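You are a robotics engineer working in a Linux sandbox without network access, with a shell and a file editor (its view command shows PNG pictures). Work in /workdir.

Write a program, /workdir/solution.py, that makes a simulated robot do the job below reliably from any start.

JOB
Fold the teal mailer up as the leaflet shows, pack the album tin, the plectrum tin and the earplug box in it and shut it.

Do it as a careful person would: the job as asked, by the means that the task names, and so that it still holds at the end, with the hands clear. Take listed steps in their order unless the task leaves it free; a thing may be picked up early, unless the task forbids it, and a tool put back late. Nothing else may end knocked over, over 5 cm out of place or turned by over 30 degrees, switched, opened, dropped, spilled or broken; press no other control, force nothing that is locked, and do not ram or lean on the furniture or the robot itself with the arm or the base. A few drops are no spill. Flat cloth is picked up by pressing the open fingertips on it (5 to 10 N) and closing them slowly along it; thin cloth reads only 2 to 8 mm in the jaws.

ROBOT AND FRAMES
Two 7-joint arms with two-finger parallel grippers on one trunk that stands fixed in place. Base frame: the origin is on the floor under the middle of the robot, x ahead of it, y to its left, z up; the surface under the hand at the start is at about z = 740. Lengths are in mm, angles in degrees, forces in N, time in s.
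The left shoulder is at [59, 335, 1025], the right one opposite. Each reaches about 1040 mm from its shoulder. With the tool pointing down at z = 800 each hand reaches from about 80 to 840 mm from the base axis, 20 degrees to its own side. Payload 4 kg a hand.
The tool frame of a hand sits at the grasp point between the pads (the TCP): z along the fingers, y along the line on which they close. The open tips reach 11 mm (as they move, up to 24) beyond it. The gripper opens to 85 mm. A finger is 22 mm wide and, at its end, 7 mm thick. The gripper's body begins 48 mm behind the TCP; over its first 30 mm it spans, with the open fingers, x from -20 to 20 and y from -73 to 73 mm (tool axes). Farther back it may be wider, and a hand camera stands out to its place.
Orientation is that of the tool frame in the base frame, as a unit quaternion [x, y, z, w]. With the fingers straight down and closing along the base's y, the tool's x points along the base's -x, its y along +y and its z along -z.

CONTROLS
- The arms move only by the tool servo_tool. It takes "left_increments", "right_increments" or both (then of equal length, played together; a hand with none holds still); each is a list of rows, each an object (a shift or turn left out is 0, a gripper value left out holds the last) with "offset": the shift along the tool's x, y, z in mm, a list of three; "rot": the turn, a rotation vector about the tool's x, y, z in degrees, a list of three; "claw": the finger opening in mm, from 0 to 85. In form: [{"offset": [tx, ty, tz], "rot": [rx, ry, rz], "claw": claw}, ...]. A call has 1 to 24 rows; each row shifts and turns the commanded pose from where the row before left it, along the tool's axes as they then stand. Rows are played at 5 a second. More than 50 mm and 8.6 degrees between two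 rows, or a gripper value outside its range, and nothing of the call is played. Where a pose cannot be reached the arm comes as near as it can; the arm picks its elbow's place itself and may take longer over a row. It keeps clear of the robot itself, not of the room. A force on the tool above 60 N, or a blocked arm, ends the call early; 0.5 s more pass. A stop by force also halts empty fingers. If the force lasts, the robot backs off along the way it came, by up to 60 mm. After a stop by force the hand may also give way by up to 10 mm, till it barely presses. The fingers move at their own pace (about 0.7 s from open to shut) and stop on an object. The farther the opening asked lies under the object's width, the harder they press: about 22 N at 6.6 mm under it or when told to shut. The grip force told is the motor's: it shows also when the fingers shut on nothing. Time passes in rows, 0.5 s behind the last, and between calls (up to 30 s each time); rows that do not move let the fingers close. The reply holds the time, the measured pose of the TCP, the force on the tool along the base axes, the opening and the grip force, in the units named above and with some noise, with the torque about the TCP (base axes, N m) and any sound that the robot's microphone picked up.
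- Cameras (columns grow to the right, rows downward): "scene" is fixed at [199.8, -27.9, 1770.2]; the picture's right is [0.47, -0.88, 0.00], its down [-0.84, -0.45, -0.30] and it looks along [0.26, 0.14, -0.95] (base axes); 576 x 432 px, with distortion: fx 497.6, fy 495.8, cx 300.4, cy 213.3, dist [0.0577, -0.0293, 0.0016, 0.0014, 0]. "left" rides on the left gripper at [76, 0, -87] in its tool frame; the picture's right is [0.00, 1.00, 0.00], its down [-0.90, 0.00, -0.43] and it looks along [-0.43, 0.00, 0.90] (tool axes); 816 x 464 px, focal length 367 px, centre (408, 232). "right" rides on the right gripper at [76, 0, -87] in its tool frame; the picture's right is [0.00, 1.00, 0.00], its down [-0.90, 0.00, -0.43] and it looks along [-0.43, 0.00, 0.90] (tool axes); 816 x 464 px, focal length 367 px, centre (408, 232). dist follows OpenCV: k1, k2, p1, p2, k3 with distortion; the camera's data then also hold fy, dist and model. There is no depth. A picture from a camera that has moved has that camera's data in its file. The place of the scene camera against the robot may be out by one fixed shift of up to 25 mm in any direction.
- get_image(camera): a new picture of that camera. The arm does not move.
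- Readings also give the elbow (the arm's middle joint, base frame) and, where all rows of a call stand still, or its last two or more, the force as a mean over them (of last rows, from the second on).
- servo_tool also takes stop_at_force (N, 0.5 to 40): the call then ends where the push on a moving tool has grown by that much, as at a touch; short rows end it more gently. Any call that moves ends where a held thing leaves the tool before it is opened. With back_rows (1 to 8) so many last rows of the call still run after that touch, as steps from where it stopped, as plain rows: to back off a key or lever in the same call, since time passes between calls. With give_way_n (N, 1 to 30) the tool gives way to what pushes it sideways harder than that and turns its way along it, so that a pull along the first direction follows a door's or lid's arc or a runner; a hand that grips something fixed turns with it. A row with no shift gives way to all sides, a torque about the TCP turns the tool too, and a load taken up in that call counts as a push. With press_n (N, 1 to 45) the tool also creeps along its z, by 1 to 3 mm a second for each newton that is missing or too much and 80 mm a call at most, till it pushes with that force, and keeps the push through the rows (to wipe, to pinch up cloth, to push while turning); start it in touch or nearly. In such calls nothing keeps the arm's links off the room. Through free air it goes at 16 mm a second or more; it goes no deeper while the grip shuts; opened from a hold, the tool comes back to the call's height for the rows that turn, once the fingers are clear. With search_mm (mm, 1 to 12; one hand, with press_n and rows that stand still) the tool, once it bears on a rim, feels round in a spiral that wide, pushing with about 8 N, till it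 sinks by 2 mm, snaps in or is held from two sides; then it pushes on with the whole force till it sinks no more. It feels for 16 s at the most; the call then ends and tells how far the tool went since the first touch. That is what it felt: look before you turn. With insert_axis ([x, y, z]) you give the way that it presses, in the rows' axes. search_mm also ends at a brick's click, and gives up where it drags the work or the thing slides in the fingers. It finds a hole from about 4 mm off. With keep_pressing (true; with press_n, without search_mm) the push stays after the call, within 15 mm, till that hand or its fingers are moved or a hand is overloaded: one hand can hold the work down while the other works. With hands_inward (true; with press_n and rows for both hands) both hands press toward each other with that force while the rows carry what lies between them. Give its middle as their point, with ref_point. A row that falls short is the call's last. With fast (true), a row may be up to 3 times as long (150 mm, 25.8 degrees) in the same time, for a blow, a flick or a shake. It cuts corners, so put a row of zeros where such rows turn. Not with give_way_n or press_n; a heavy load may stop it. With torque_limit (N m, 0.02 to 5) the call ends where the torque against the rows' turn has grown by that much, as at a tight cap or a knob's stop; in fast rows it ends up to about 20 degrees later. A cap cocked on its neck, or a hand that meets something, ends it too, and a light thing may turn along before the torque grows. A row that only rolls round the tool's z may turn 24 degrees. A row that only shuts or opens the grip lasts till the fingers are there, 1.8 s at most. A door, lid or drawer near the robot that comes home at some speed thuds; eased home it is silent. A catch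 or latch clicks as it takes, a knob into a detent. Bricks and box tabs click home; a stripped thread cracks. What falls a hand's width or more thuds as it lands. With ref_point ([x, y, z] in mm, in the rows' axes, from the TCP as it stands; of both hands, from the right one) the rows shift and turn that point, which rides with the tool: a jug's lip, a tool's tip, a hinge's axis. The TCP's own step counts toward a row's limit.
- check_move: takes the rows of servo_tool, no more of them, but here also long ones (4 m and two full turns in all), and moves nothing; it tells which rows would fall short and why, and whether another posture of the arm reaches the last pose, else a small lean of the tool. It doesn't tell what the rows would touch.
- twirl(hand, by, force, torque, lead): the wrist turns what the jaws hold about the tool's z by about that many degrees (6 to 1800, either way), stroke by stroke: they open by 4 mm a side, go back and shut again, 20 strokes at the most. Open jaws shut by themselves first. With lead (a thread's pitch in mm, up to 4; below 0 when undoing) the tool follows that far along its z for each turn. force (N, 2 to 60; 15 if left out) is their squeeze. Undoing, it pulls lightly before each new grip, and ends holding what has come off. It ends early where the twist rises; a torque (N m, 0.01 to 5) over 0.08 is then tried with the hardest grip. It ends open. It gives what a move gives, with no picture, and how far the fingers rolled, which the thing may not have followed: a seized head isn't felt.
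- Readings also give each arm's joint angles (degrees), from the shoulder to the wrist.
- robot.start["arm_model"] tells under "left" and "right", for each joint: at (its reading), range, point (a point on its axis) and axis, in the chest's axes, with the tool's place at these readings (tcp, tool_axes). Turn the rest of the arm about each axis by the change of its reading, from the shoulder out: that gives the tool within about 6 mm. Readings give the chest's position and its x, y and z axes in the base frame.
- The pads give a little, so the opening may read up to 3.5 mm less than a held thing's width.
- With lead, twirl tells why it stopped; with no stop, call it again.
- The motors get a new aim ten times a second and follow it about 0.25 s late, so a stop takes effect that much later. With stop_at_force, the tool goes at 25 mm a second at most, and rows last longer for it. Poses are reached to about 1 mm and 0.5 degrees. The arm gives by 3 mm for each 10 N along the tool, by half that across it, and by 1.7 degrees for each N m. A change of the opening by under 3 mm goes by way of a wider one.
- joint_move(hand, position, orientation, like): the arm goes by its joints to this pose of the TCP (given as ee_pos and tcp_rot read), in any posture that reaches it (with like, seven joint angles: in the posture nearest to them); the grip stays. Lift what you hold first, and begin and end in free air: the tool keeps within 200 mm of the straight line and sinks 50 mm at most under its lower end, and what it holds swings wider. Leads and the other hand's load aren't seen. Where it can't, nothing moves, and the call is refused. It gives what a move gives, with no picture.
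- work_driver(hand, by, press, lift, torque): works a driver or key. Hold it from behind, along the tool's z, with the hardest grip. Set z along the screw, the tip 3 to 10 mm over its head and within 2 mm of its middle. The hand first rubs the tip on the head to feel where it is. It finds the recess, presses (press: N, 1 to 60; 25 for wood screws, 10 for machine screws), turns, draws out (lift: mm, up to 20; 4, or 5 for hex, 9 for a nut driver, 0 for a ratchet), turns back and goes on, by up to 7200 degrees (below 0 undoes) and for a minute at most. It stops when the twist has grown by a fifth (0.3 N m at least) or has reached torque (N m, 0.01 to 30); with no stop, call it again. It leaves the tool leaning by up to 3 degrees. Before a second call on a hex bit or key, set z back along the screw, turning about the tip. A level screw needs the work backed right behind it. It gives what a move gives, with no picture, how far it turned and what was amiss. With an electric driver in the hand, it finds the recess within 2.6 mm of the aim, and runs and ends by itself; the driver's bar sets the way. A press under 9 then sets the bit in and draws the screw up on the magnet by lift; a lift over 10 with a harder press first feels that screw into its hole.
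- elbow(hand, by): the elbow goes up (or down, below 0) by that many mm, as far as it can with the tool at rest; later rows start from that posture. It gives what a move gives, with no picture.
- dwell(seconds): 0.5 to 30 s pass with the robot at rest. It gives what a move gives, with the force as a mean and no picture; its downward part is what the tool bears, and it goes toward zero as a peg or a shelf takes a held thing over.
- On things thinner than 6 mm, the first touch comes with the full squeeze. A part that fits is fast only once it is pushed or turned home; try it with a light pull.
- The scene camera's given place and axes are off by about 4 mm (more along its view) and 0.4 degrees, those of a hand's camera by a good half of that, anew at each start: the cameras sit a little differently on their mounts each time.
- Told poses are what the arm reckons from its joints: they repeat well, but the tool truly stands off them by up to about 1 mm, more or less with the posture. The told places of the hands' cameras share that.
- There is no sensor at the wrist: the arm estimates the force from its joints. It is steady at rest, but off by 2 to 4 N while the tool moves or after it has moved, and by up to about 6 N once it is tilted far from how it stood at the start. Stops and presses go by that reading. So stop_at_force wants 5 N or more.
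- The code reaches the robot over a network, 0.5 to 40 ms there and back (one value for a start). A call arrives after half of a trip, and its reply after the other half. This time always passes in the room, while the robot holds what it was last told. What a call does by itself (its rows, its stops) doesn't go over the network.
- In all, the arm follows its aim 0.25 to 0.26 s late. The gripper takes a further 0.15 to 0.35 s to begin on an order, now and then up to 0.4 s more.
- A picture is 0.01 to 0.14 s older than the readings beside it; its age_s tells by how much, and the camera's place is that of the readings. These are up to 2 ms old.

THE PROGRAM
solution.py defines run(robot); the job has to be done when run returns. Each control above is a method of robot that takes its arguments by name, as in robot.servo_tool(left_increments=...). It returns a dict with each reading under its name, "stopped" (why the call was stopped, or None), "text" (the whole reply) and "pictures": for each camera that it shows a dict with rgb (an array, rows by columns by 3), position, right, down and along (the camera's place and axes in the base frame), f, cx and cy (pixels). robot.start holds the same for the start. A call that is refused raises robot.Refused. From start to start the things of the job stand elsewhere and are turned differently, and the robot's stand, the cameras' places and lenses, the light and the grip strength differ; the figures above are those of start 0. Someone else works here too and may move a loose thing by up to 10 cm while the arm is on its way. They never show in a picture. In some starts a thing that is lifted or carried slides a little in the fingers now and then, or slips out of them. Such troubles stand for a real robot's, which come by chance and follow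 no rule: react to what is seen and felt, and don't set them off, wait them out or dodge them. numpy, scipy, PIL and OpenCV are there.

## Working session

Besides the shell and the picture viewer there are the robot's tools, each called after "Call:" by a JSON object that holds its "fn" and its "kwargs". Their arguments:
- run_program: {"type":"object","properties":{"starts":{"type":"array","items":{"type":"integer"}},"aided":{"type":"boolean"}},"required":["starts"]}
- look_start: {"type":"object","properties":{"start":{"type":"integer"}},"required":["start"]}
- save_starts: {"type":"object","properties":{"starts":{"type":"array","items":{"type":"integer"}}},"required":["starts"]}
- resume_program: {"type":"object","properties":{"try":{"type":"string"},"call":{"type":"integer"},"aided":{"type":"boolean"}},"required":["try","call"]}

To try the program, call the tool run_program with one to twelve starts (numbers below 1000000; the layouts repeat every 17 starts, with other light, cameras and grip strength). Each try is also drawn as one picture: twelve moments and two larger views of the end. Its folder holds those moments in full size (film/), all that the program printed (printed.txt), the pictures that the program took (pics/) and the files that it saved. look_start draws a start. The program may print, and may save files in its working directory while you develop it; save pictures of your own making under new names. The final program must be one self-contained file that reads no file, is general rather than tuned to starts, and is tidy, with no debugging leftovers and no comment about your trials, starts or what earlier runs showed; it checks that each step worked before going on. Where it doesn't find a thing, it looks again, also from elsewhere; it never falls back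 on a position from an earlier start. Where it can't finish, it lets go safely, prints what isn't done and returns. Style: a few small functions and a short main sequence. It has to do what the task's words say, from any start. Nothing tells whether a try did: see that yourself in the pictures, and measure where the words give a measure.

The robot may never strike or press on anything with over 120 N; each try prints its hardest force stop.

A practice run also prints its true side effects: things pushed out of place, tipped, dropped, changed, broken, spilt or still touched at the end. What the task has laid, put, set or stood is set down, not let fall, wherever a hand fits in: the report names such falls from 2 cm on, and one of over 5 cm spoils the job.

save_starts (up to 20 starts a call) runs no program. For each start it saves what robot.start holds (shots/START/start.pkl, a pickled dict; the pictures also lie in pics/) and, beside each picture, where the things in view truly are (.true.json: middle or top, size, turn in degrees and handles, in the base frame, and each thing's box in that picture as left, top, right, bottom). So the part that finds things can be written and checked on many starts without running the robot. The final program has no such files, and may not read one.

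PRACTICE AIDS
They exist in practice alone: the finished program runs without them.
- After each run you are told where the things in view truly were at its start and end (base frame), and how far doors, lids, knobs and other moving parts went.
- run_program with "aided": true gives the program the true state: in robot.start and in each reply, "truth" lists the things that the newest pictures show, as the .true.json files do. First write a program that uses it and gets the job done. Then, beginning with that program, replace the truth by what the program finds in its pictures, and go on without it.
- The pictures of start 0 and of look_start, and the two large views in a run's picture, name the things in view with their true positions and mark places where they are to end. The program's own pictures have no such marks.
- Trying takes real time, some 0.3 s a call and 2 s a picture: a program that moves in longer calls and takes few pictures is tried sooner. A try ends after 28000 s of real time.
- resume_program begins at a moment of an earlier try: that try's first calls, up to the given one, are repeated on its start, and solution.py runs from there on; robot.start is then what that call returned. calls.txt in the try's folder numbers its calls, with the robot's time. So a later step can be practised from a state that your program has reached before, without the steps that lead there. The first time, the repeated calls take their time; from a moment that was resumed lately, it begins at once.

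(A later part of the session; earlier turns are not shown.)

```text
truly, parts that move: teal mailer left inner wall turns from 90 (shut) to 0 (open) degrees: 0 at the start, 0 to 109.5 on the way, 88.6 at the end; teal mailer right lid wing turns from 90 (shut) to 0 (open) degrees: 0 at the start, -1.9 to 160.2 on the way, 92.9 at the end; teal mailer left wall top turns from 90 (shut) to 0 (open) degrees: 0 at the start, -0.9 to 98.5 on the way, 90.8 at the end; teal mailer right back ear turns from 90 (shut) to 0 (open) degrees: 0 at the start, -36.6 to 149.2 on the way, 89.5 at the end; teal mailer lid turns from 90 (shut) to 0 (open) degrees: -0 at the start, -56.1 to 93.3 on the way, 92.8 at the end; teal mailer back wall turns from 90 (shut) to 0 (open) degrees: -0 at the start, -0 to 89.3 on the way, 89.3 at the end; teal mailer left outer wall turns from 90 (shut) to 0 (open) degrees: -0 at the start, -0.4 to 90.3 on the way, 89.6 at the end; teal mailer right outer wall turns from 90 (shut) to 0 (open) degrees: -0 at the start, -0.1 to 90.4 on the way, 89.6 at the end
The mailer is folded, packed and shut.

start 203: the program ran to its end; ended at 664 s after 302 calls; force stops 0; side effects: none; picture: runs/048_start203/film.png
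truly, at the start (base frame, mm): teal mailer middle [573.0, -48.0, 741.0], turned -132.0 degrees; album tin middle [450.0, 226.0, 748.0], turned -22.0 degrees; teal mailer inside top [576.0, -51.0, 743.0], turned -132.0 degrees; plectrum tin middle [824.0, 259.0, 748.0], turned -117.0 degrees; earplug box middle [600.0, -357.0, 748.0], turned 41.0 degrees; teal mailer left front ear middle [578.0, 88.0, 741.0], turned to -0.0 degrees (shut 90.0, open 0.0); teal mailer right inner wall middle [441.0, -193.0, 741.0], turned to 0.0 degrees (shut 90.0, open 0.0); teal mailer right wall top middle [467.0, -165.0, 741.0], turned to 0.0 degrees (shut 90.0, open 0.0); teal mailer right outer wall middle [493.0, -136.0, 741.0], turned to -0.0 degrees (shut 90.0, open 0.0); teal mailer right front ear middle [438.0, -66.0, 741.0], turned to -0.0 degrees (shut 90.0, open 0.0); teal mailer front wall middle [507.0, 12.0, 741.0], turned to 0.0 degrees (shut 90.0, open 0.0); teal mailer right back ear middle [568.0, -184.0, 741.0], turned to 0.0 degrees (shut 90.0, open 0.0); teal mailer left wall top middle [680.0, 68.0, 741.0], turned to 0.0 degrees (shut 90.0, open 0.0); teal mailer left outer wall middle [654.0, 40.0, 741.0], turned to -0.0 degrees (shut 90.0, open 0.0); teal mailer left inner wall middle [706.0, 96.0, 741.0], turned to 0.0 degrees (shut 90.0, open 0.0); teal mailer back wall middle [639.0, -109.0, 741.0], turned to -0.0 degrees (shut 90.0, open 0.0)
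truly, at the end (base frame, mm): teal mailer middle [534.0, 6.0, 741.0], turned -88.0 degrees; album tin middle [536.0, 8.0, 751.0], turned 2.0 degrees; earplug box middle [535.0, 6.0, 783.0], turned -179.0 degrees; teal mailer right wall top middle [537.0, -74.0, 813.0], turned to 87.3 degrees (shut 90.0, open 0.0); teal mailer right outer wall middle [537.0, -78.0, 777.0], turned to 89.6 degrees (shut 90.0, open 0.0); teal mailer right front ear middle [507.0, -75.0, 776.0], turned to 89.5 degrees (shut 90.0, open 0.0); teal mailer right inner wall middle [537.0, -70.0, 778.0], turned to 92.1 degrees (shut 90.0, open 0.0); teal mailer left wall top middle [532.0, 86.0, 812.0], turned to 92.5 degrees (shut 90.0, open 0.0); teal mailer right lid wing middle [538.0, -64.0, 784.0], turned to 93.5 degrees (shut 90.0, open 0.0); teal mailer left lid wing middle [534.0, 77.0, 784.0], turned to 92.9 degrees (shut 90.0, open 0.0); teal mailer left outer wall middle [532.0, 89.0, 777.0], turned to 89.6 degrees (shut 90.0, open 0.0); teal mailer left inner wall middle [532.0, 82.0, 777.0], turned to 86.9 degrees (shut 90.0, open 0.0); teal mailer lid middle [535.0, 6.0, 810.0], turned to 91.3 degrees (shut 90.0, open 0.0); teal mailer back wall middle [588.0, 8.0, 777.0], turned to 91.1 degrees (shut 90.0, open 0.0); teal mailer tuck flap middle [483.0, 4.0, 776.0], turned to 88.3 degrees (shut 90.0, open 0.0); teal mailer front wall middle [480.0, 4.0, 777.0], turned to 89.2 degrees (shut 90.0, open 0.0)
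truly, parts that move: teal mailer left front ear turns from 90 (shut) to 0 (open) degrees: -0 at the start, -26.9 to 148.7 on the way, 89.5 at the end; teal mailer right inner wall turns from 90 (shut) to 0 (open) degrees: 0 at the start, 0 to 109.8 on the way, 92.1 at the end; teal mailer right wall top turns from 90 (shut) to 0 (open) degrees: 0 at the start, -0.1 to 93 on the way, 87.3 at the end; teal mailer right outer wall turns from 90 (shut) to 0 (open) degrees: -0 at the start, -0 to 90.3 on the way, 89.6 at the end; teal mailer right front ear turns from 90 (shut) to 0 (open) degrees: -0 at the start, -26.9 to 142.6 on the way, 89.5 at the end; teal mailer front wall turns from 90 (shut) to 0 (open) degrees: 0 at the start, 0 to 148 on the way, 89.2 at the end; teal mailer right back ear turns from 90 (shut) to 0 (open) degrees: 0 at the start, -28.3 to 148.5 on the way, 89.5 at the end; teal mailer left wall top turns from 90 (shut) to 0 (open) degrees: 0 at the start, -0.9 to 99.1 on the way, 92.5 at the end
The mailer is folded, packed and shut.

start 204: the program ran to its end; ended at 660 s after 292 calls; force stops 0; side effects: none; picture: runs/048_start204/film.png
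truly, at the start (base frame, mm): teal mailer middle [502.0, -71.0, 741.0], turned -40.0 degrees; album tin middle [371.0, 342.0, 748.0], turned -149.0 degrees; teal mailer inside top [505.0, -68.0, 743.0], turned -40.0 degrees; plectrum tin middle [530.0, 225.0, 748.0], turned 132.0 degrees; earplug box middle [585.0, -318.0, 748.0], turned -102.0 degrees; teal mailer right front ear middle [525.0, -205.0, 741.0], turned to -0.0 degrees (shut 90.0, open 0.0); teal mailer right outer wall middle [593.0, -148.0, 741.0], turned to -0.0 degrees (shut 90.0, open 0.0); teal mailer front wall middle [445.0, -139.0, 741.0], turned to 0.0 degrees (shut 90.0, open 0.0); teal mailer right wall top middle [623.0, -173.0, 741.0], turned to 0.0 degrees (shut 90.0, open 0.0); teal mailer right inner wall middle [652.0, -198.0, 741.0], turned to 0.0 degrees (shut 90.0, open 0.0); teal mailer right back ear middle [638.0, -71.0, 741.0], turned to 0.0 degrees (shut 90.0, open 0.0); teal mailer back wall middle [560.0, -3.0, 741.0], turned to -0.0 degrees (shut 90.0, open 0.0); teal mailer left front ear middle [366.0, -71.0, 741.0], turned to -0.0 degrees (shut 90.0, open 0.0); teal mailer left lid wing middle [541.0, 128.0, 741.0], turned to 0.0 degrees (shut 90.0, open 0.0); teal mailer left outer wall middle [411.0, 6.0, 741.0], turned to -0.0 degrees (shut 90.0, open 0.0); teal mailer left back ear middle [480.0, 63.0, 741.0], turned to 0.0 degrees (shut 90.0, open 0.0)
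truly, at the end (base frame, mm): teal mailer middle [489.0, 5.0, 741.0], turned -91.0 degrees; album tin middle [491.0, 6.0, 751.0], turned 180.0 degrees; earplug box middle [494.0, 5.0, 783.0], turned -1.0 degrees; teal mailer right wall top middle [487.0, -75.0, 812.0], turned to 92.9 degrees (shut 90.0, open 0.0); teal mailer right outer wall middle [487.0, -79.0, 777.0], turned to 89.6 degrees (shut 90.0, open 0.0); teal mailer right front ear middle [455.0, -75.0, 777.0], turned to 89.5 degrees (shut 90.0, open 0.0); teal mailer right inner wall middle [488.0, -72.0, 777.0], turned to 86.5 degrees (shut 90.0, open 0.0); teal mailer left wall top middle [490.0, 85.0, 812.0], turned to 92.7 degrees (shut 90.0, open 0.0); teal mailer right lid wing middle [490.0, -65.0, 784.0], turned to 93.7 degrees (shut 90.0, open 0.0); teal mailer left lid wing middle [492.0, 76.0, 784.0], turned to 92.3 degrees (shut 90.0, open 0.0); teal mailer left outer wall middle [490.0, 88.0, 777.0], turned to 89.6 degrees (shut 90.0, open 0.0); teal mailer left inner wall middle [490.0, 81.0, 777.0], turned to 86.7 degrees (shut 90.0, open 0.0); teal mailer left front ear middle [457.0, 85.0, 777.0], turned to 89.5 degrees (shut 90.0, open 0.0); teal mailer lid middle [490.0, 5.0, 810.0], turned to 92.1 degrees (shut 90.0, open 0.0); key switch middle [487.0, -495.0, 754.0], turned -90.0 degrees; key switch middle [437.0, -495.0, 754.0], turned -90.0 degrees
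truly, parts that move: teal mailer right front ear turns from 90 (shut) to 0 (open) degrees: -0 at the start, -30.9 to 146.3 on the way, 89.5 at the end; teal mailer right outer wall turns from 90 (shut) to 0 (open) degrees: -0 at the start, -0.7 to 90.4 on the way, 89.6 at the end; teal mailer front wall turns from 90 (shut) to 0 (open) degrees: 0 at the start, 0 to 149.6 on the way, 85.8 at the end; teal mailer right wall top turns from 90 (shut) to 0 (open) degrees: 0 at the start, -0.1 to 99 on the way, 92.9 at the end; teal mailer right inner wall turns from 90 (shut) to 0 (open) degrees: 0 at the start, 0 to 109.2 on the way, 86.5 at the end; teal mailer right back ear turns from 90 (shut) to 0 (open) degrees: 0 at the start, -31.7 to 151.2 on the way, 89.5 at the end; teal mailer back wall turns from 90 (shut) to 0 (open) degrees: -0 at the start, -0 to 90.3 on the way, 90.3 at the end; teal mailer left front ear turns from 90 (shut) to 0 (open) degrees: -0 at the start, -30.9 to 150.4 on the way, 89.5 at the end
The mailer is folded, packed and shut.

start 205: the program ran to its end; ended at 662 s after 301 calls; force stops 0; side effects: none; picture: runs/048_start205/film.png
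truly, at the start (base frame, mm): teal mailer middle [429.0, -82.0, 741.0], turned -85.0 degrees; album tin middle [444.0, 276.0, 748.0], turned -146.0 degrees; teal mailer inside top [433.0, -81.0, 743.0], turned -85.0 degrees; plectrum tin middle [640.0, 144.0, 748.0], turned -165.0 degrees; earplug box middle [663.0, -289.0, 748.0], turned 156.0 degrees; teal mailer right back ear middle [526.0, -178.0, 741.0], turned to 0.0 degrees (shut 90.0, open 0.0); teal mailer right outer wall middle [440.0, -200.0, 741.0], turned to -0.0 degrees (shut 90.0, open 0.0); teal mailer right wall top middle [443.0, -239.0, 741.0], turned to 0.0 degrees (shut 90.0, open 0.0); teal mailer right lid wing middle [614.0, -165.0, 741.0], turned to 0.0 degrees (shut 90.0, open 0.0); teal mailer back wall middle [519.0, -74.0, 741.0], turned to -0.0 degrees (shut 90.0, open 0.0); teal mailer right inner wall middle [446.0, -277.0, 741.0], turned to 0.0 degrees (shut 90.0, open 0.0); teal mailer lid middle [606.0, -67.0, 741.0], turned to -0.0 degrees (shut 90.0, open 0.0); teal mailer right front ear middle [351.0, -193.0, 741.0], turned to -0.0 degrees (shut 90.0, open 0.0); teal mailer left inner wall middle [413.0, 114.0, 741.0], turned to 0.0 degrees (shut 90.0, open 0.0); teal mailer front wall middle [341.0, -89.0, 741.0], turned to 0.0 degrees (shut 90.0, open 0.0); teal mailer left wall top middle [416.0, 76.0, 741.0], turned to 0.0 degrees (shut 90.0, open 0.0)
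truly, at the end (base frame, mm): teal mailer middle [492.0, -5.0, 741.0], turned -88.0 degrees; album tin middle [496.0, -5.0, 751.0], turned -178.0 degrees; earplug box middle [495.0, -6.0, 783.0], turned -177.0 degrees; teal mailer right wall top middle [496.0, -85.0, 813.0], turned to 85.3 degrees (shut 90.0, open 0.0); teal mailer right outer wall middle [496.0, -89.0, 777.0], turned to 89.6 degrees (shut 90.0, open 0.0); teal mailer right front ear middle [465.0, -86.0, 776.0], turned to 89.5 degrees (shut 90.0, open 0.0); teal mailer right inner wall middle [496.0, -81.0, 778.0], turned to 94.1 degrees (shut 90.0, open 0.0); teal mailer left wall top middle [489.0, 75.0, 812.0], turned to 92.4 degrees (shut 90.0, open 0.0); teal mailer right lid wing middle [497.0, -76.0, 784.0], turned to 92.3 degrees (shut 90.0, open 0.0); teal mailer left lid wing middle [491.0, 65.0, 784.0], turned to 93.3 degrees (shut 90.0, open 0.0); teal mailer left outer wall middle [489.0, 78.0, 777.0], turned to 89.6 degrees (shut 90.0, open 0.0); teal mailer left inner wall middle [489.0, 71.0, 777.0], turned to 87.0 degrees (shut 90.0, open 0.0); teal mailer lid middle [493.0, -5.0, 810.0], turned to 91.4 degrees (shut 90.0, open 0.0); teal mailer back wall middle [546.0, -3.0, 777.0], turned to 91.1 degrees (shut 90.0, open 0.0); teal mailer tuck flap middle [441.0, -7.0, 776.0], turned to 88.2 degrees (shut 90.0, open 0.0); teal mailer front wall middle [438.0, -7.0, 777.0], turned to 89.2 degrees (shut 90.0, open 0.0)
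truly, parts that move: teal mailer right back ear turns from 90 (shut) to 0 (open) degrees: 0 at the start, -36.1 to 152.8 on the way, 89.5 at the end; teal mailer right outer wall turns from 90 (shut) to 0 (open) degrees: -0 at the start, -0.1 to 90.3 on the way, 89.6 at the end; teal mailer right wall top turns from 90 (shut) to 0 (open) degrees: 0 at the start, -0.1 to 92.3 on the way, 85.3 at the end; teal mailer right lid wing turns from 90 (shut) to 0 (open) degrees: 0 at the start, -1.6 to 159.1 on the way, 92.3 at the end; teal mailer back wall turns from 90 (shut) to 0 (open) degrees: -0 at the start, -0 to 91.1 on the way, 91.1 at the end; teal mailer right inner wall turns from 90 (shut) to 0 (open) degrees: 0 at the start, 0 to 109.9 on the way, 94.1 at the end; teal mailer lid turns from 90 (shut) to 0 (open) degrees: -0 at the start, -56 to 91.5 on the way, 91.4 at the end; teal mailer right front ear turns from 90 (shut) to 0 (open) degrees: -0 at the start, -27.8 to 144.5 on the way, 89.5 at the end
The mailer is folded, packed and shut.

start 206: the program ran to its end; ended at 630 s after 285 calls; force stops 0; side effects: none; picture: runs/048_start206/film.png
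truly, at the start (base frame, mm): teal mailer middle [406.0, 10.0, 741.0], turned -111.0 degrees; album tin middle [388.0, 336.0, 748.0], turned -154.0 degrees; teal mailer inside top [409.0, 9.0, 743.0], turned -111.0 degrees; plectrum tin middle [542.0, 280.0, 748.0], turned -9.0 degrees; earplug box middle [522.0, -356.0, 748.0], turned -160.0 degrees; teal mailer right lid wing middle [535.0, -145.0, 741.0], turned to 0.0 degrees (shut 90.0, open 0.0); teal mailer right back ear middle [450.0, -118.0, 741.0], turned to 0.0 degrees (shut 90.0, open 0.0); teal mailer left inner wall middle [476.0, 193.0, 741.0], turned to 0.0 degrees (shut 90.0, open 0.0); teal mailer left wall top middle [462.0, 158.0, 741.0], turned to 0.0 degrees (shut 90.0, open 0.0); teal mailer lid middle [571.0, -53.0, 741.0], turned to -0.0 degrees (shut 90.0, open 0.0); teal mailer back wall middle [489.0, -22.0, 741.0], turned to -0.0 degrees (shut 90.0, open 0.0); teal mailer left outer wall middle [448.0, 121.0, 741.0], turned to -0.0 degrees (shut 90.0, open 0.0); teal mailer tuck flap middle [650.0, -84.0, 741.0], turned to -0.0 degrees (shut 90.0, open 0.0); teal mailer right outer wall middle [363.0, -101.0, 741.0], turned to -0.0 degrees (shut 90.0, open 0.0); teal mailer right wall top middle [349.0, -137.0, 741.0], turned to 0.0 degrees (shut 90.0, open 0.0); teal mailer left front ear middle [361.0, 139.0, 741.0], turned to -0.0 degrees (shut 90.0, open 0.0)
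truly, at the end (base frame, mm): teal mailer middle [488.0, 7.0, 741.0], turned -91.0 degrees; album tin middle [491.0, 9.0, 751.0], turned 179.0 degrees; earplug box middle [492.0, 8.0, 783.0], turned 180.0 degrees; teal mailer right wall top middle [487.0, -73.0, 812.0], turned to 92.9 degrees (shut 90.0, open 0.0); teal mailer right outer wall middle [487.0, -76.0, 777.0], turned to 89.6 degrees (shut 90.0, open 0.0); teal mailer right inner wall middle [487.0, -69.0, 777.0], turned to 86.5 degrees (shut 90.0, open 0.0); teal mailer right front ear middle [455.0, -72.0, 777.0], turned to 89.5 degrees (shut 90.0, open 0.0); teal mailer right lid wing middle [491.0, -64.0, 784.0], turned to 92.0 degrees (shut 90.0, open 0.0); teal mailer left wall top middle [489.0, 87.0, 812.0], turned to 92.8 degrees (shut 90.0, open 0.0); teal mailer left lid wing middle [493.0, 78.0, 784.0], turned to 92.2 degrees (shut 90.0, open 0.0); teal mailer left outer wall middle [490.0, 91.0, 777.0], turned to 89.6 degrees (shut 90.0, open 0.0); teal mailer left inner wall middle [489.0, 84.0, 777.0], turned to 86.7 degrees (shut 90.0, open 0.0); teal mailer left front ear middle [457.0, 88.0, 777.0], turned to 89.5 degrees (shut 90.0, open 0.0); teal mailer lid middle [490.0, 7.0, 810.0], turned to 92.9 degrees (shut 90.0, open 0.0); key switch middle [437.0, -495.0, 754.0], turned -90.0 degrees; teal mailer back wall middle [543.0, 6.0, 777.0], turned to 89.5 degrees (shut 90.0, open 0.0)
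truly, parts that move: teal mailer right lid wing turns from 90 (shut) to 0 (open) degrees: 0 at the start, -2 to 160.1 on the way, 92 at the end; teal mailer right back ear turns from 90 (shut) to 0 (open) degrees: 0 at the start, -28.4 to 152.5 on the way, 89.5 at the end; teal mailer left inner wall turns from 90 (shut) to 0 (open) degrees: 0 at the start, 0 to 108.7 on the way, 86.7 at the end; teal mailer left wall top turns from 90 (shut) to 0 (open) degrees: 0 at the start, -1 to 99.3 on the way, 92.8 at the end; teal mailer lid turns from 90 (shut) to 0 (open) degrees: -0 at the start, -54.1 to 93 on the way, 92.9 at the end; teal mailer back wall turns from 90 (shut) to 0 (open) degrees: -0 at the start, -0 to 89.5 on the way, 89.5 at the end; teal mailer left outer wall turns from 90 (shut) to 0 (open) degrees: -0 at the start, -1.2 to 90.3 on the way, 89.6 at the end; teal mailer tuck flap turns from 90 (shut) to 0 (open) degrees: -0 at the start, -0 to 114.4 on the way, 86.5 at the end
The mailer is folded, packed and shut.

start 207: the program ran to its end; ended at 684 s after 316 calls; force stops 0; side effects: none; picture: runs/048_start207/film.png
truly, at the start (base frame, mm): teal mailer middle [430.0, 30.0, 741.0], turned -63.0 degrees; album tin middle [358.0, 331.0, 748.0], turned -90.0 degrees; teal mailer inside top [434.0, 32.0, 743.0], turned -63.0 degrees; plectrum tin middle [478.0, 287.0, 748.0], turned 80.0 degrees; earplug box middle [456.0, -297.0, 748.0], turned -91.0 degrees; teal mailer right inner wall middle [520.0, -144.0, 741.0], turned to 0.0 degrees (shut 90.0, open 0.0); teal mailer right wall top middle [503.0, -110.0, 741.0], turned to 0.0 degrees (shut 90.0, open 0.0); teal mailer right outer wall middle [485.0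, -76.0, 741.0], turned to -0.0 degrees (shut 90.0, open 0.0); teal mailer right front ear middle [400.0, -103.0, 741.0], turned to -0.0 degrees (shut 90.0, open 0.0); teal mailer right back ear middle [556.0, -22.0, 741.0], turned to 0.0 degrees (shut 90.0, open 0.0); leaflet middle [798.0, -108.0, 873.0], turned -95.0 degrees; teal mailer left inner wall middle [340.0, 204.0, 741.0], turned to 0.0 degrees (shut 90.0, open 0.0); teal mailer left lid wing middle [542.0, 198.0, 741.0], turned to 0.0 degrees (shut 90.0, open 0.0); teal mailer left back ear middle [461.0, 163.0, 741.0], turned to 0.0 degrees (shut 90.0, open 0.0); teal mailer left wall top middle [358.0, 170.0, 741.0], turned to 0.0 degrees (shut 90.0, open 0.0); teal mailer right lid wing middle [632.0, 24.0, 741.0], turned to 0.0 degrees (shut 90.0, open 0.0)
truly, at the end (base frame, mm): teal mailer middle [485.0, 3.0, 741.0], turned -91.0 degrees; album tin middle [488.0, 2.0, 751.0], turned 179.0 degrees; earplug box middle [490.0, 4.0, 783.0], turned -1.0 degrees; teal mailer right wall top middle [483.0, -77.0, 812.0], turned to 92.7 degrees (shut 90.0, open 0.0); teal mailer right outer wall middle [483.0, -81.0, 777.0], turned to 89.6 degrees (shut 90.0, open 0.0); teal mailer right inner wall middle [483.0, -73.0, 777.0], turned to 86.7 degrees (shut 90.0, open 0.0); teal mailer right front ear middle [450.0, -76.0, 777.0], turned to 89.4 degrees (shut 90.0, open 0.0); teal mailer right lid wing middle [487.0, -68.0, 784.0], turned to 93.0 degrees (shut 90.0, open 0.0); teal mailer left wall top middle [487.0, 83.0, 812.0], turned to 92.5 degrees (shut 90.0, open 0.0); teal mailer left lid wing middle [491.0, 73.0, 784.0], turned to 93.1 degrees (shut 90.0, open 0.0); teal mailer left outer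 wall middle [487.0, 86.0, 777.0], turned to 89.6 degrees (shut 90.0, open 0.0); teal mailer left inner wall middle [487.0, 79.0, 777.0], turned to 86.9 degrees (shut 90.0, open 0.0); teal mailer left front ear middle [454.0, 84.0, 777.0], turned to 89.5 degrees (shut 90.0, open 0.0); teal mailer lid middle [488.0, 3.0, 810.0], turned to 93.4 degrees (shut 90.0, open 0.0); key switch middle [437.0, -495.0, 754.0], turned -90.0 degrees; key switch middle [387.0, -495.0, 754.0], turned -90.0 degrees
truly, parts that move: teal mailer right inner wall turns from 90 (shut) to 0 (open) degrees: 0 at the start, 0 to 107.5 on the way, 86.7 at the end; teal mailer right wall top turns from 90 (shut) to 0 (open) degrees: 0 at the start, 0 to 98.1 on the way, 92.7 at the end; teal mailer right outer wall turns from 90 (shut) to 0 (open) degrees: -0 at the start, -0.1 to 90.3 on the way, 89.6 at the end; teal mailer right front ear turns from 90 (shut) to 0 (open) degrees: -0 at the start, -34.9 to 145.8 on the way, 89.4 at the end; teal mailer right back ear turns from 90 (shut) to 0 (open) degrees: 0 at the start, -29.5 to 153.9 on the way, 89.5 at the end; teal mailer left inner wall turns from 90 (shut) to 0 (open) degrees: 0 at the start, 0 to 109.2 on the way, 86.9 at the end; teal mailer left lid wing turns from 90 (shut) to 0 (open) degrees: 0 at the start, 0 to 160.6 on the way, 93.1 at the end; teal mailer left back ear turns from 90 (shut) to 0 (open) degrees: 0 at the start, -29.5 to 152 on the way, 89.5 at the end
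Could not fold the back wall up: the earplug box was not set down.
The mailer is folded, packed and shut.

start 208: the program ran to its end; ended at 668 s after 301 calls; force stops 0; side effects: none; picture: runs/048_start208/film.png
truly, at the start (base frame, mm): teal mailer middle [527.0, -48.0, 741.0], turned -81.0 degrees; album tin middle [505.0, 252.0, 748.0], turned -147.0 degrees; teal mailer inside top [531.0, -48.0, 743.0], turned -81.0 degrees; plectrum tin middle [605.0, 206.0, 748.0], turned 96.0 degrees; earplug box middle [572.0, -366.0, 748.0], turned -163.0 degrees; teal mailer right front ear middle [457.0, -165.0, 741.0], turned to -0.0 degrees (shut 90.0, open 0.0); teal mailer left inner wall middle [495.0, 145.0, 741.0], turned to 0.0 degrees (shut 90.0, open 0.0); teal mailer left wall top middle [501.0, 108.0, 741.0], turned to 0.0 degrees (shut 90.0, open 0.0); teal mailer front wall middle [439.0, -63.0, 741.0], turned to 0.0 degrees (shut 90.0, open 0.0); teal mailer right outer wall middle [546.0, -166.0, 741.0], turned to -0.0 degrees (shut 90.0, open 0.0); teal mailer left outer wall middle [507.0, 69.0, 741.0], turned to -0.0 degrees (shut 90.0, open 0.0); teal mailer left front ear middle [423.0, 40.0, 741.0], turned to -0.0 degrees (shut 90.0, open 0.0); teal mailer right wall top middle [552.0, -204.0, 741.0], turned to 0.0 degrees (shut 90.0, open 0.0); teal mailer right inner wall middle [559.0, -242.0, 741.0], turned to 0.0 degrees (shut 90.0, open 0.0); teal mailer left back ear middle [597.0, 69.0, 741.0], turned to 0.0 degrees (shut 90.0, open 0.0); teal mailer right back ear middle [631.0, -136.0, 741.0], turned to 0.0 degrees (shut 90.0, open 0.0)
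truly, at the end (base frame, mm): teal mailer middle [530.0, -5.0, 741.0], turned -93.0 degrees; album tin middle [541.0, -4.0, 751.0], turned 177.0 degrees; earplug box middle [534.0, -6.0, 783.0], turned 177.0 degrees; teal mailer right wall top middle [525.0, -85.0, 813.0], turned to 88.0 degrees (shut 90.0, open 0.0); teal mailer right outer wall middle [525.0, -88.0, 777.0], turned to 89.6 degrees (shut 90.0, open 0.0); teal mailer right inner wall middle [526.0, -81.0, 778.0], turned to 91.4 degrees (shut 90.0, open 0.0); teal mailer right lid wing middle [528.0, -76.0, 784.0], turned to 92.5 degrees (shut 90.0, open 0.0); teal mailer right front ear middle [495.0, -83.0, 776.0], turned to 89.5 degrees (shut 90.0, open 0.0); teal mailer left wall top middle [535.0, 75.0, 812.0], turned to 92.6 degrees (shut 90.0, open 0.0); teal mailer left lid wing middle [536.0, 65.0, 784.0], turned to 94.1 degrees (shut 90.0, open 0.0); teal mailer left outer wall middle [535.0, 78.0, 777.0], turned to 89.6 degrees (shut 90.0, open 0.0); teal mailer left inner wall middle [535.0, 71.0, 777.0], turned to 86.9 degrees (shut 90.0, open 0.0); teal mailer lid middle [530.0, -5.0, 810.0], turned to 91.4 degrees (shut 90.0, open 0.0); teal mailer back wall middle [583.0, -8.0, 777.0], turned to 91.1 degrees (shut 90.0, open 0.0); teal mailer tuck flap middle [479.0, -2.0, 776.0], turned to 88.3 degrees (shut 90.0, open 0.0); teal mailer front wall middle [476.0, -2.0, 777.0], turned to 89.2 degrees (shut 90.0, open 0.0)
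truly, parts that move: teal mailer right front ear turns from 90 (shut) to 0 (open) degrees: -0 at the start, -27.8 to 145.2 on the way, 89.5 at the end; teal mailer left inner wall turns from 90 (shut) to 0 (open) degrees: 0 at the start, 0 to 108.9 on the way, 86.9 at the end; teal mailer left wall top turns from 90 (shut) to 0 (open) degrees: 0 at the start, -0.9 to 98.8 on the way, 92.6 at the end; teal mailer front wall turns from 90 (shut) to 0 (open) degrees: 0 at the start, -0.2 to 148.6 on the way, 89.2 at the end; teal mailer right outer wall turns from 90 (shut) to 0 (open) degrees: -0 at the start, -0 to 90.3 on the way, 89.6 at the end; teal mailer left outer wall turns from 90 (shut) to 0 (open) degrees: -0 at the start, -1.5 to 90.3 on the way, 89.6 at the end; teal mailer left front ear turns from 90 (shut) to 0 (open) degrees: -0 at the start, -27.8 to 149.9 on the way, 89.5 at the end; teal mailer right wall top turns from 90 (shut) to 0 (open) degrees: 0 at the start, -0.1 to 93.8 on the way, 88 at the end
The mailer is folded, packed and shut.

start 209: the program ran to its end; ended at 752 s after 333 calls; force stops 0; side effects: none; picture: runs/048_start209/film.png
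truly, at the start (base frame, mm): teal mailer middle [606.0, 45.0, 741.0], turned 84.0 degrees; album tin middle [472.0, 372.0, 748.0], turned -73.0 degrees; teal mailer inside top [602.0, 45.0, 743.0], turned 84.0 degrees; plectrum tin middle [631.0, 377.0, 748.0], turned 129.0 degrees; earplug box middle [405.0, -175.0, 748.0], turned -42.0 degrees; teal mailer left inner wall middle [587.0, -151.0, 741.0], turned to 0.0 degrees (shut 90.0, open 0.0); teal mailer left wall top middle [591.0, -112.0, 741.0], turned to 0.0 degrees (shut 90.0, open 0.0); teal mailer left back ear middle [509.0, -50.0, 741.0], turned to 0.0 degrees (shut 90.0, open 0.0); teal mailer left outer wall middle [595.0, -74.0, 741.0], turned to -0.0 degrees (shut 90.0, open 0.0); teal mailer left lid wing middle [421.0, -36.0, 741.0], turned to 0.0 degrees (shut 90.0, open 0.0); teal mailer left front ear middle [684.0, -67.0, 741.0], turned to -0.0 degrees (shut 90.0, open 0.0); teal mailer back wall middle [517.0, 53.0, 741.0], turned to -0.0 degrees (shut 90.0, open 0.0); key switch middle [537.0, -395.0, 754.0], turned -90.0 degrees; teal mailer lid middle [430.0, 62.0, 741.0], turned to -0.0 degrees (shut 90.0, open 0.0); key switch middle [487.0, -395.0, 754.0], turned -90.0 degrees; pink knob middle [622.0, -385.0, 748.0], turned 90.0 degrees
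truly, at the end (base frame, mm): teal mailer middle [490.0, 101.0, 741.0], turned -91.0 degrees; plectrum tin middle [493.0, 100.0, 767.0], turned -1.0 degrees; earplug box middle [502.0, 99.0, 783.0], turned -1.0 degrees; teal mailer right wall top middle [489.0, 21.0, 813.0], turned to 89.0 degrees (shut 90.0, open 0.0); teal mailer right outer wall middle [489.0, 17.0, 777.0], turned to 89.6 degrees (shut 90.0, open 0.0); teal mailer right front ear middle [456.0, 21.0, 777.0], turned to 89.4 degrees (shut 90.0, open 0.0); teal mailer right inner wall middle [489.0, 24.0, 778.0], turned to 90.4 degrees (shut 90.0, open 0.0); teal mailer left wall top middle [491.0, 181.0, 812.0], turned to 92.1 degrees (shut 90.0, open 0.0); teal mailer right lid wing middle [492.0, 30.0, 784.0], turned to 93.5 degrees (shut 90.0, open 0.0); teal mailer left lid wing middle [494.0, 172.0, 784.0], turned to 91.1 degrees (shut 90.0, open 0.0); teal mailer left outer wall middle [491.0, 184.0, 777.0], turned to 89.6 degrees (shut 90.0, open 0.0); teal mailer left inner wall middle [491.0, 177.0, 777.0], turned to 87.3 degrees (shut 90.0, open 0.0); teal mailer left front ear middle [458.0, 181.0, 777.0], turned to 89.5 degrees (shut 90.0, open 0.0); teal mailer lid middle [491.0, 101.0, 810.0], turned to 92.3 degrees (shut 90.0, open 0.0); teal mailer back wall middle [544.0, 100.0, 777.0], turned to 90.1 degrees (shut 90.0, open 0.0); teal mailer tuck flap middle [439.0, 102.0, 776.0], turned to 87.2 degrees (shut 90.0, open 0.0)
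truly, parts that move: teal mailer left inner wall turns from 90 (shut) to 0 (open) degrees: 0 at the start, 0 to 108.8 on the way, 87.3 at the end; teal mailer left wall top turns from 90 (shut) to 0 (open) degrees: 0 at the start, -0.9 to 98.5 on the way, 92.1 at the end; teal mailer left back ear turns from 90 (shut) to 0 (open) degrees: 0 at the start, -30.4 to 152 on the way, 89.5 at the end; teal mailer left outer wall turns from 90 (shut) to 0 (open) degrees: -0 at the start, -0.9 to 90.3 on the way, 89.6 at the end; teal mailer left lid wing turns from 90 (shut) to 0 (open) degrees: 0 at the start, 0 to 160.4 on the way, 91.1 at the end; teal mailer left front ear turns from 90 (shut) to 0 (open) degrees: -0 at the start, -27.8 to 153.5 on the way, 89.5 at the end; teal mailer back wall turns from 90 (shut) to 0 (open) degrees: -0 at the start, -0 to 90.1 on the way, 90.1 at the end; teal mailer lid turns from 90 (shut) to 0 (open) degrees: -0 at the start, -53.6 to 92.5 on the way, 92.3 at the end
Could not fold the back wall up: the earplug box was not set down.
The mailer is folded, packed and shut.

start 210: the program ran to its end; ended at 655 s after 294 calls; force stops 0; side effects: none; picture: runs/048_start210/film.png
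truly, at the start (base frame, mm): teal mailer middle [388.0, -44.0, 741.0], turned -117.0 degrees; album tin middle [336.0, 299.0, 748.0], turned -7.0 degrees; teal mailer inside top [392.0, -46.0, 743.0], turned -117.0 degrees; plectrum tin middle [597.0, 161.0, 748.0], turned -158.0 degrees; earplug box middle [419.0, -300.0, 748.0], turned -172.0 degrees; teal mailer left inner wall middle [477.0, 131.0, 741.0], turned to 0.0 degrees (shut 90.0, open 0.0); teal mailer left wall top middle [460.0, 97.0, 741.0], turned to 0.0 degrees (shut 90.0, open 0.0); teal mailer right lid wing middle [502.0, -212.0, 741.0], turned to 0.0 degrees (shut 90.0, open 0.0); teal mailer left outer wall middle [442.0, 62.0, 741.0], turned to -0.0 degrees (shut 90.0, open 0.0); teal mailer right back ear middle [420.0, -177.0, 741.0], turned to 0.0 degrees (shut 90.0, open 0.0); teal mailer lid middle [547.0, -124.0, 741.0], turned to -0.0 degrees (shut 90.0, open 0.0); teal mailer left front ear middle [357.0, 88.0, 741.0], turned to -0.0 degrees (shut 90.0, open 0.0); teal mailer left back ear middle [514.0, 9.0, 741.0], turned to 0.0 degrees (shut 90.0, open 0.0); teal mailer tuck flap middle [622.0, -162.0, 741.0], turned to -0.0 degrees (shut 90.0, open 0.0); teal mailer back wall middle [468.0, -85.0, 741.0], turned to -0.0 degrees (shut 90.0, open 0.0); teal mailer right outer wall middle [335.0, -150.0, 741.0], turned to -0.0 degrees (shut 90.0, open 0.0)
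truly, at the end (base frame, mm): teal mailer middle [484.0, -2.0, 741.0], turned -92.0 degrees; album tin middle [487.0, -3.0, 751.0], turned -2.0 degrees; earplug box middle [489.0, -4.0, 783.0], turned 178.0 degrees; teal mailer right wall top middle [481.0, -82.0, 813.0], turned to 89.3 degrees (shut 90.0, open 0.0); teal mailer right outer wall middle [480.0, -85.0, 777.0], turned to 89.6 degrees (shut 90.0, open 0.0); teal mailer left wall top middle [487.0, 78.0, 812.0], turned to 92.0 degrees (shut 90.0, open 0.0); teal mailer right inner wall middle [481.0, -78.0, 778.0], turned to 90.1 degrees (shut 90.0, open 0.0); teal mailer right front ear middle [448.0, -81.0, 777.0], turned to 89.5 degrees (shut 90.0, open 0.0); teal mailer right lid wing middle [483.0, -72.0, 784.0], turned to 93.6 degrees (shut 90.0, open 0.0); teal mailer left lid wing middle [489.0, 68.0, 784.0], turned to 93.5 degrees (shut 90.0, open 0.0); teal mailer left outer wall middle [487.0, 81.0, 777.0], turned to 89.6 degrees (shut 90.0, open 0.0); teal mailer left inner wall middle [487.0, 74.0, 777.0], turned to 87.4 degrees (shut 90.0, open 0.0); teal mailer left front ear middle [455.0, 79.0, 777.0], turned to 89.5 degrees (shut 90.0, open 0.0); teal mailer lid middle [484.0, -2.0, 810.0], turned to 91.4 degrees (shut 90.0, open 0.0); key switch middle [437.0, -495.0, 754.0], turned -90.0 degrees; key switch middle [387.0, -495.0, 754.0], turned -90.0 degrees
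truly, parts that move: teal mailer left inner wall turns from 90 (shut) to 0 (open) degrees: 0 at the start, 0 to 109 on the way, 87.4 at the end; teal mailer left wall top turns from 90 (shut) to 0 (open) degrees: 0 at the start, -1 to 98.9 on the way, 92 at the end; teal mailer right lid wing turns from 90 (shut) to 0 (open) degrees: 0 at the start, -1.4 to 159.3 on the way, 93.6 at the end; teal mailer left outer wall turns from 90 (shut) to 0 (open) degrees: -0 at the start, -2.2 to 90.3 on the way, 89.6 at the end; teal mailer right back ear turns from 90 (shut) to 0 (open) degrees: 0 at the start, -28 to 151.2 on the way, 89.5 at the end; teal mailer lid turns from 90 (shut) to 0 (open) degrees: -0 at the start, -54.1 to 91.5 on the way, 91.4 at the end; teal mailer left front ear turns from 90 (shut) to 0 (open) degrees: -0 at the start, -39 to 150.2 on the way, 89.5 at the end; teal mailer left back ear turns from 90 (shut) to 0 (open) degrees: 0 at the start, -28 to 153.8 on the way, 89.5 at the end
The mailer is folded, packed and shut.

start 211: the program ran to its end; ended at 699 s after 311 calls; force stops 0; side effects: none; picture: runs/048_start211/film.png
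truly, at the start (base frame, mm): teal mailer middle [434.0, -39.0, 741.0], turned 46.0 degrees; album tin middle [405.0, 269.0, 748.0], turned -169.0 degrees; teal mailer inside top [431.0, -36.0, 743.0], turned 46.0 degrees; plectrum tin middle [475.0, 370.0, 748.0], turned 67.0 degrees; earplug box middle [523.0, -268.0, 748.0], turned -65.0 degrees; teal mailer front wall middle [499.0, -100.0, 741.0], turned to 0.0 degrees (shut 90.0, open 0.0); teal mailer left front ear middle [426.0, -175.0, 741.0], turned to -0.0 degrees (shut 90.0, open 0.0); teal mailer right front ear middle [570.0, -24.0, 741.0], turned to -0.0 degrees (shut 90.0, open 0.0); teal mailer left outer wall middle [352.0, -125.0, 741.0], turned to -0.0 degrees (shut 90.0, open 0.0); leaflet middle [792.0, -137.0, 873.0], turned -107.0 degrees; teal mailer left wall top middle [325.0, -153.0, 741.0], turned to 0.0 degrees (shut 90.0, open 0.0); teal mailer right outer wall middle [516.0, 47.0, 741.0], turned to -0.0 degrees (shut 90.0, open 0.0); teal mailer right inner wall middle [569.0, 103.0, 741.0], turned to 0.0 degrees (shut 90.0, open 0.0); teal mailer left inner wall middle [299.0, -181.0, 741.0], turned to 0.0 degrees (shut 90.0, open 0.0); teal mailer right wall top middle [543.0, 76.0, 741.0], turned to 0.0 degrees (shut 90.0, open 0.0); teal mailer back wall middle [369.0, 23.0, 741.0], turned to -0.0 degrees (shut 90.0, open 0.0)
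truly, at the end (base frame, mm): teal mailer middle [481.0, 10.0, 741.0], turned -89.0 degrees; album tin middle [484.0, 11.0, 751.0], turned -179.0 degrees; earplug box middle [484.0, 11.0, 783.0], turned 1.0 degrees; teal mailer right wall top middle [483.0, -70.0, 812.0], turned to 93.6 degrees (shut 90.0, open 0.0); teal mailer right outer wall middle [483.0, -73.0, 777.0], turned to 89.6 degrees (shut 90.0, open 0.0); teal mailer right front ear middle [452.0, -70.0, 776.0], turned to 89.5 degrees (shut 90.0, open 0.0); teal mailer right inner wall middle [482.0, -66.0, 777.0], turned to 85.8 degrees (shut 90.0, open 0.0); teal mailer left wall top middle [480.0, 90.0, 812.0], turned to 92.3 degrees (shut 90.0, open 0.0); teal mailer right lid wing middle [484.0, -60.0, 784.0], turned to 92.7 degrees (shut 90.0, open 0.0); teal mailer left lid wing middle [482.0, 81.0, 784.0], turned to 92.9 degrees (shut 90.0, open 0.0); teal mailer left outer wall middle [480.0, 94.0, 777.0], turned to 89.6 degrees (shut 90.0, open 0.0); teal mailer left inner wall middle [480.0, 87.0, 777.0], turned to 87.1 degrees (shut 90.0, open 0.0); teal mailer lid middle [481.0, 10.0, 810.0], turned to 91.4 degrees (shut 90.0, open 0.0); key switch middle [437.0, -495.0, 754.0], turned -90.0 degrees; pink knob middle [572.0, -485.0, 748.0], turned 90.0 degrees; teal mailer back wall middle [534.0, 11.0, 777.0], turned to 91.1 degrees (shut 90.0, open 0.0)
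truly, parts that move: teal mailer front wall turns from 90 (shut) to 0 (open) degrees: 0 at the start, 0 to 150.5 on the way, 89.2 at the end; teal mailer left front ear turns from 90 (shut) to 0 (open) degrees: -0 at the start, -34.6 to 148.4 on the way, 89.5 at the end; teal mailer right front ear turns from 90 (shut) to 0 (open) degrees: -0 at the start, -34.6 to 145.8 on the way, 89.5 at the end; teal mailer left outer wall turns from 90 (shut) to 0 (open) degrees: -0 at the start, -1.2 to 90.3 on the way, 89.6 at the end; teal mailer left wall top turns from 90 (shut) to 0 (open) degrees: 0 at the start, -0.9 to 99.2 on the way, 92.3 at the end; teal mailer right outer wall turns from 90 (shut) to 0 (open) degrees: -0 at the start, -0 to 90.3 on the way, 89.6 at the end; teal mailer right inner wall turns from 90 (shut) to 0 (open) degrees: 0 at the start, 0 to 107.7 on the way, 85.8 at the end; teal mailer left inner wall turns from 90 (shut) to 0 (open) degrees: 0 at the start, 0 to 108.5 on the way, 87.1 at the end
The mailer is folded, packed and shut.
```

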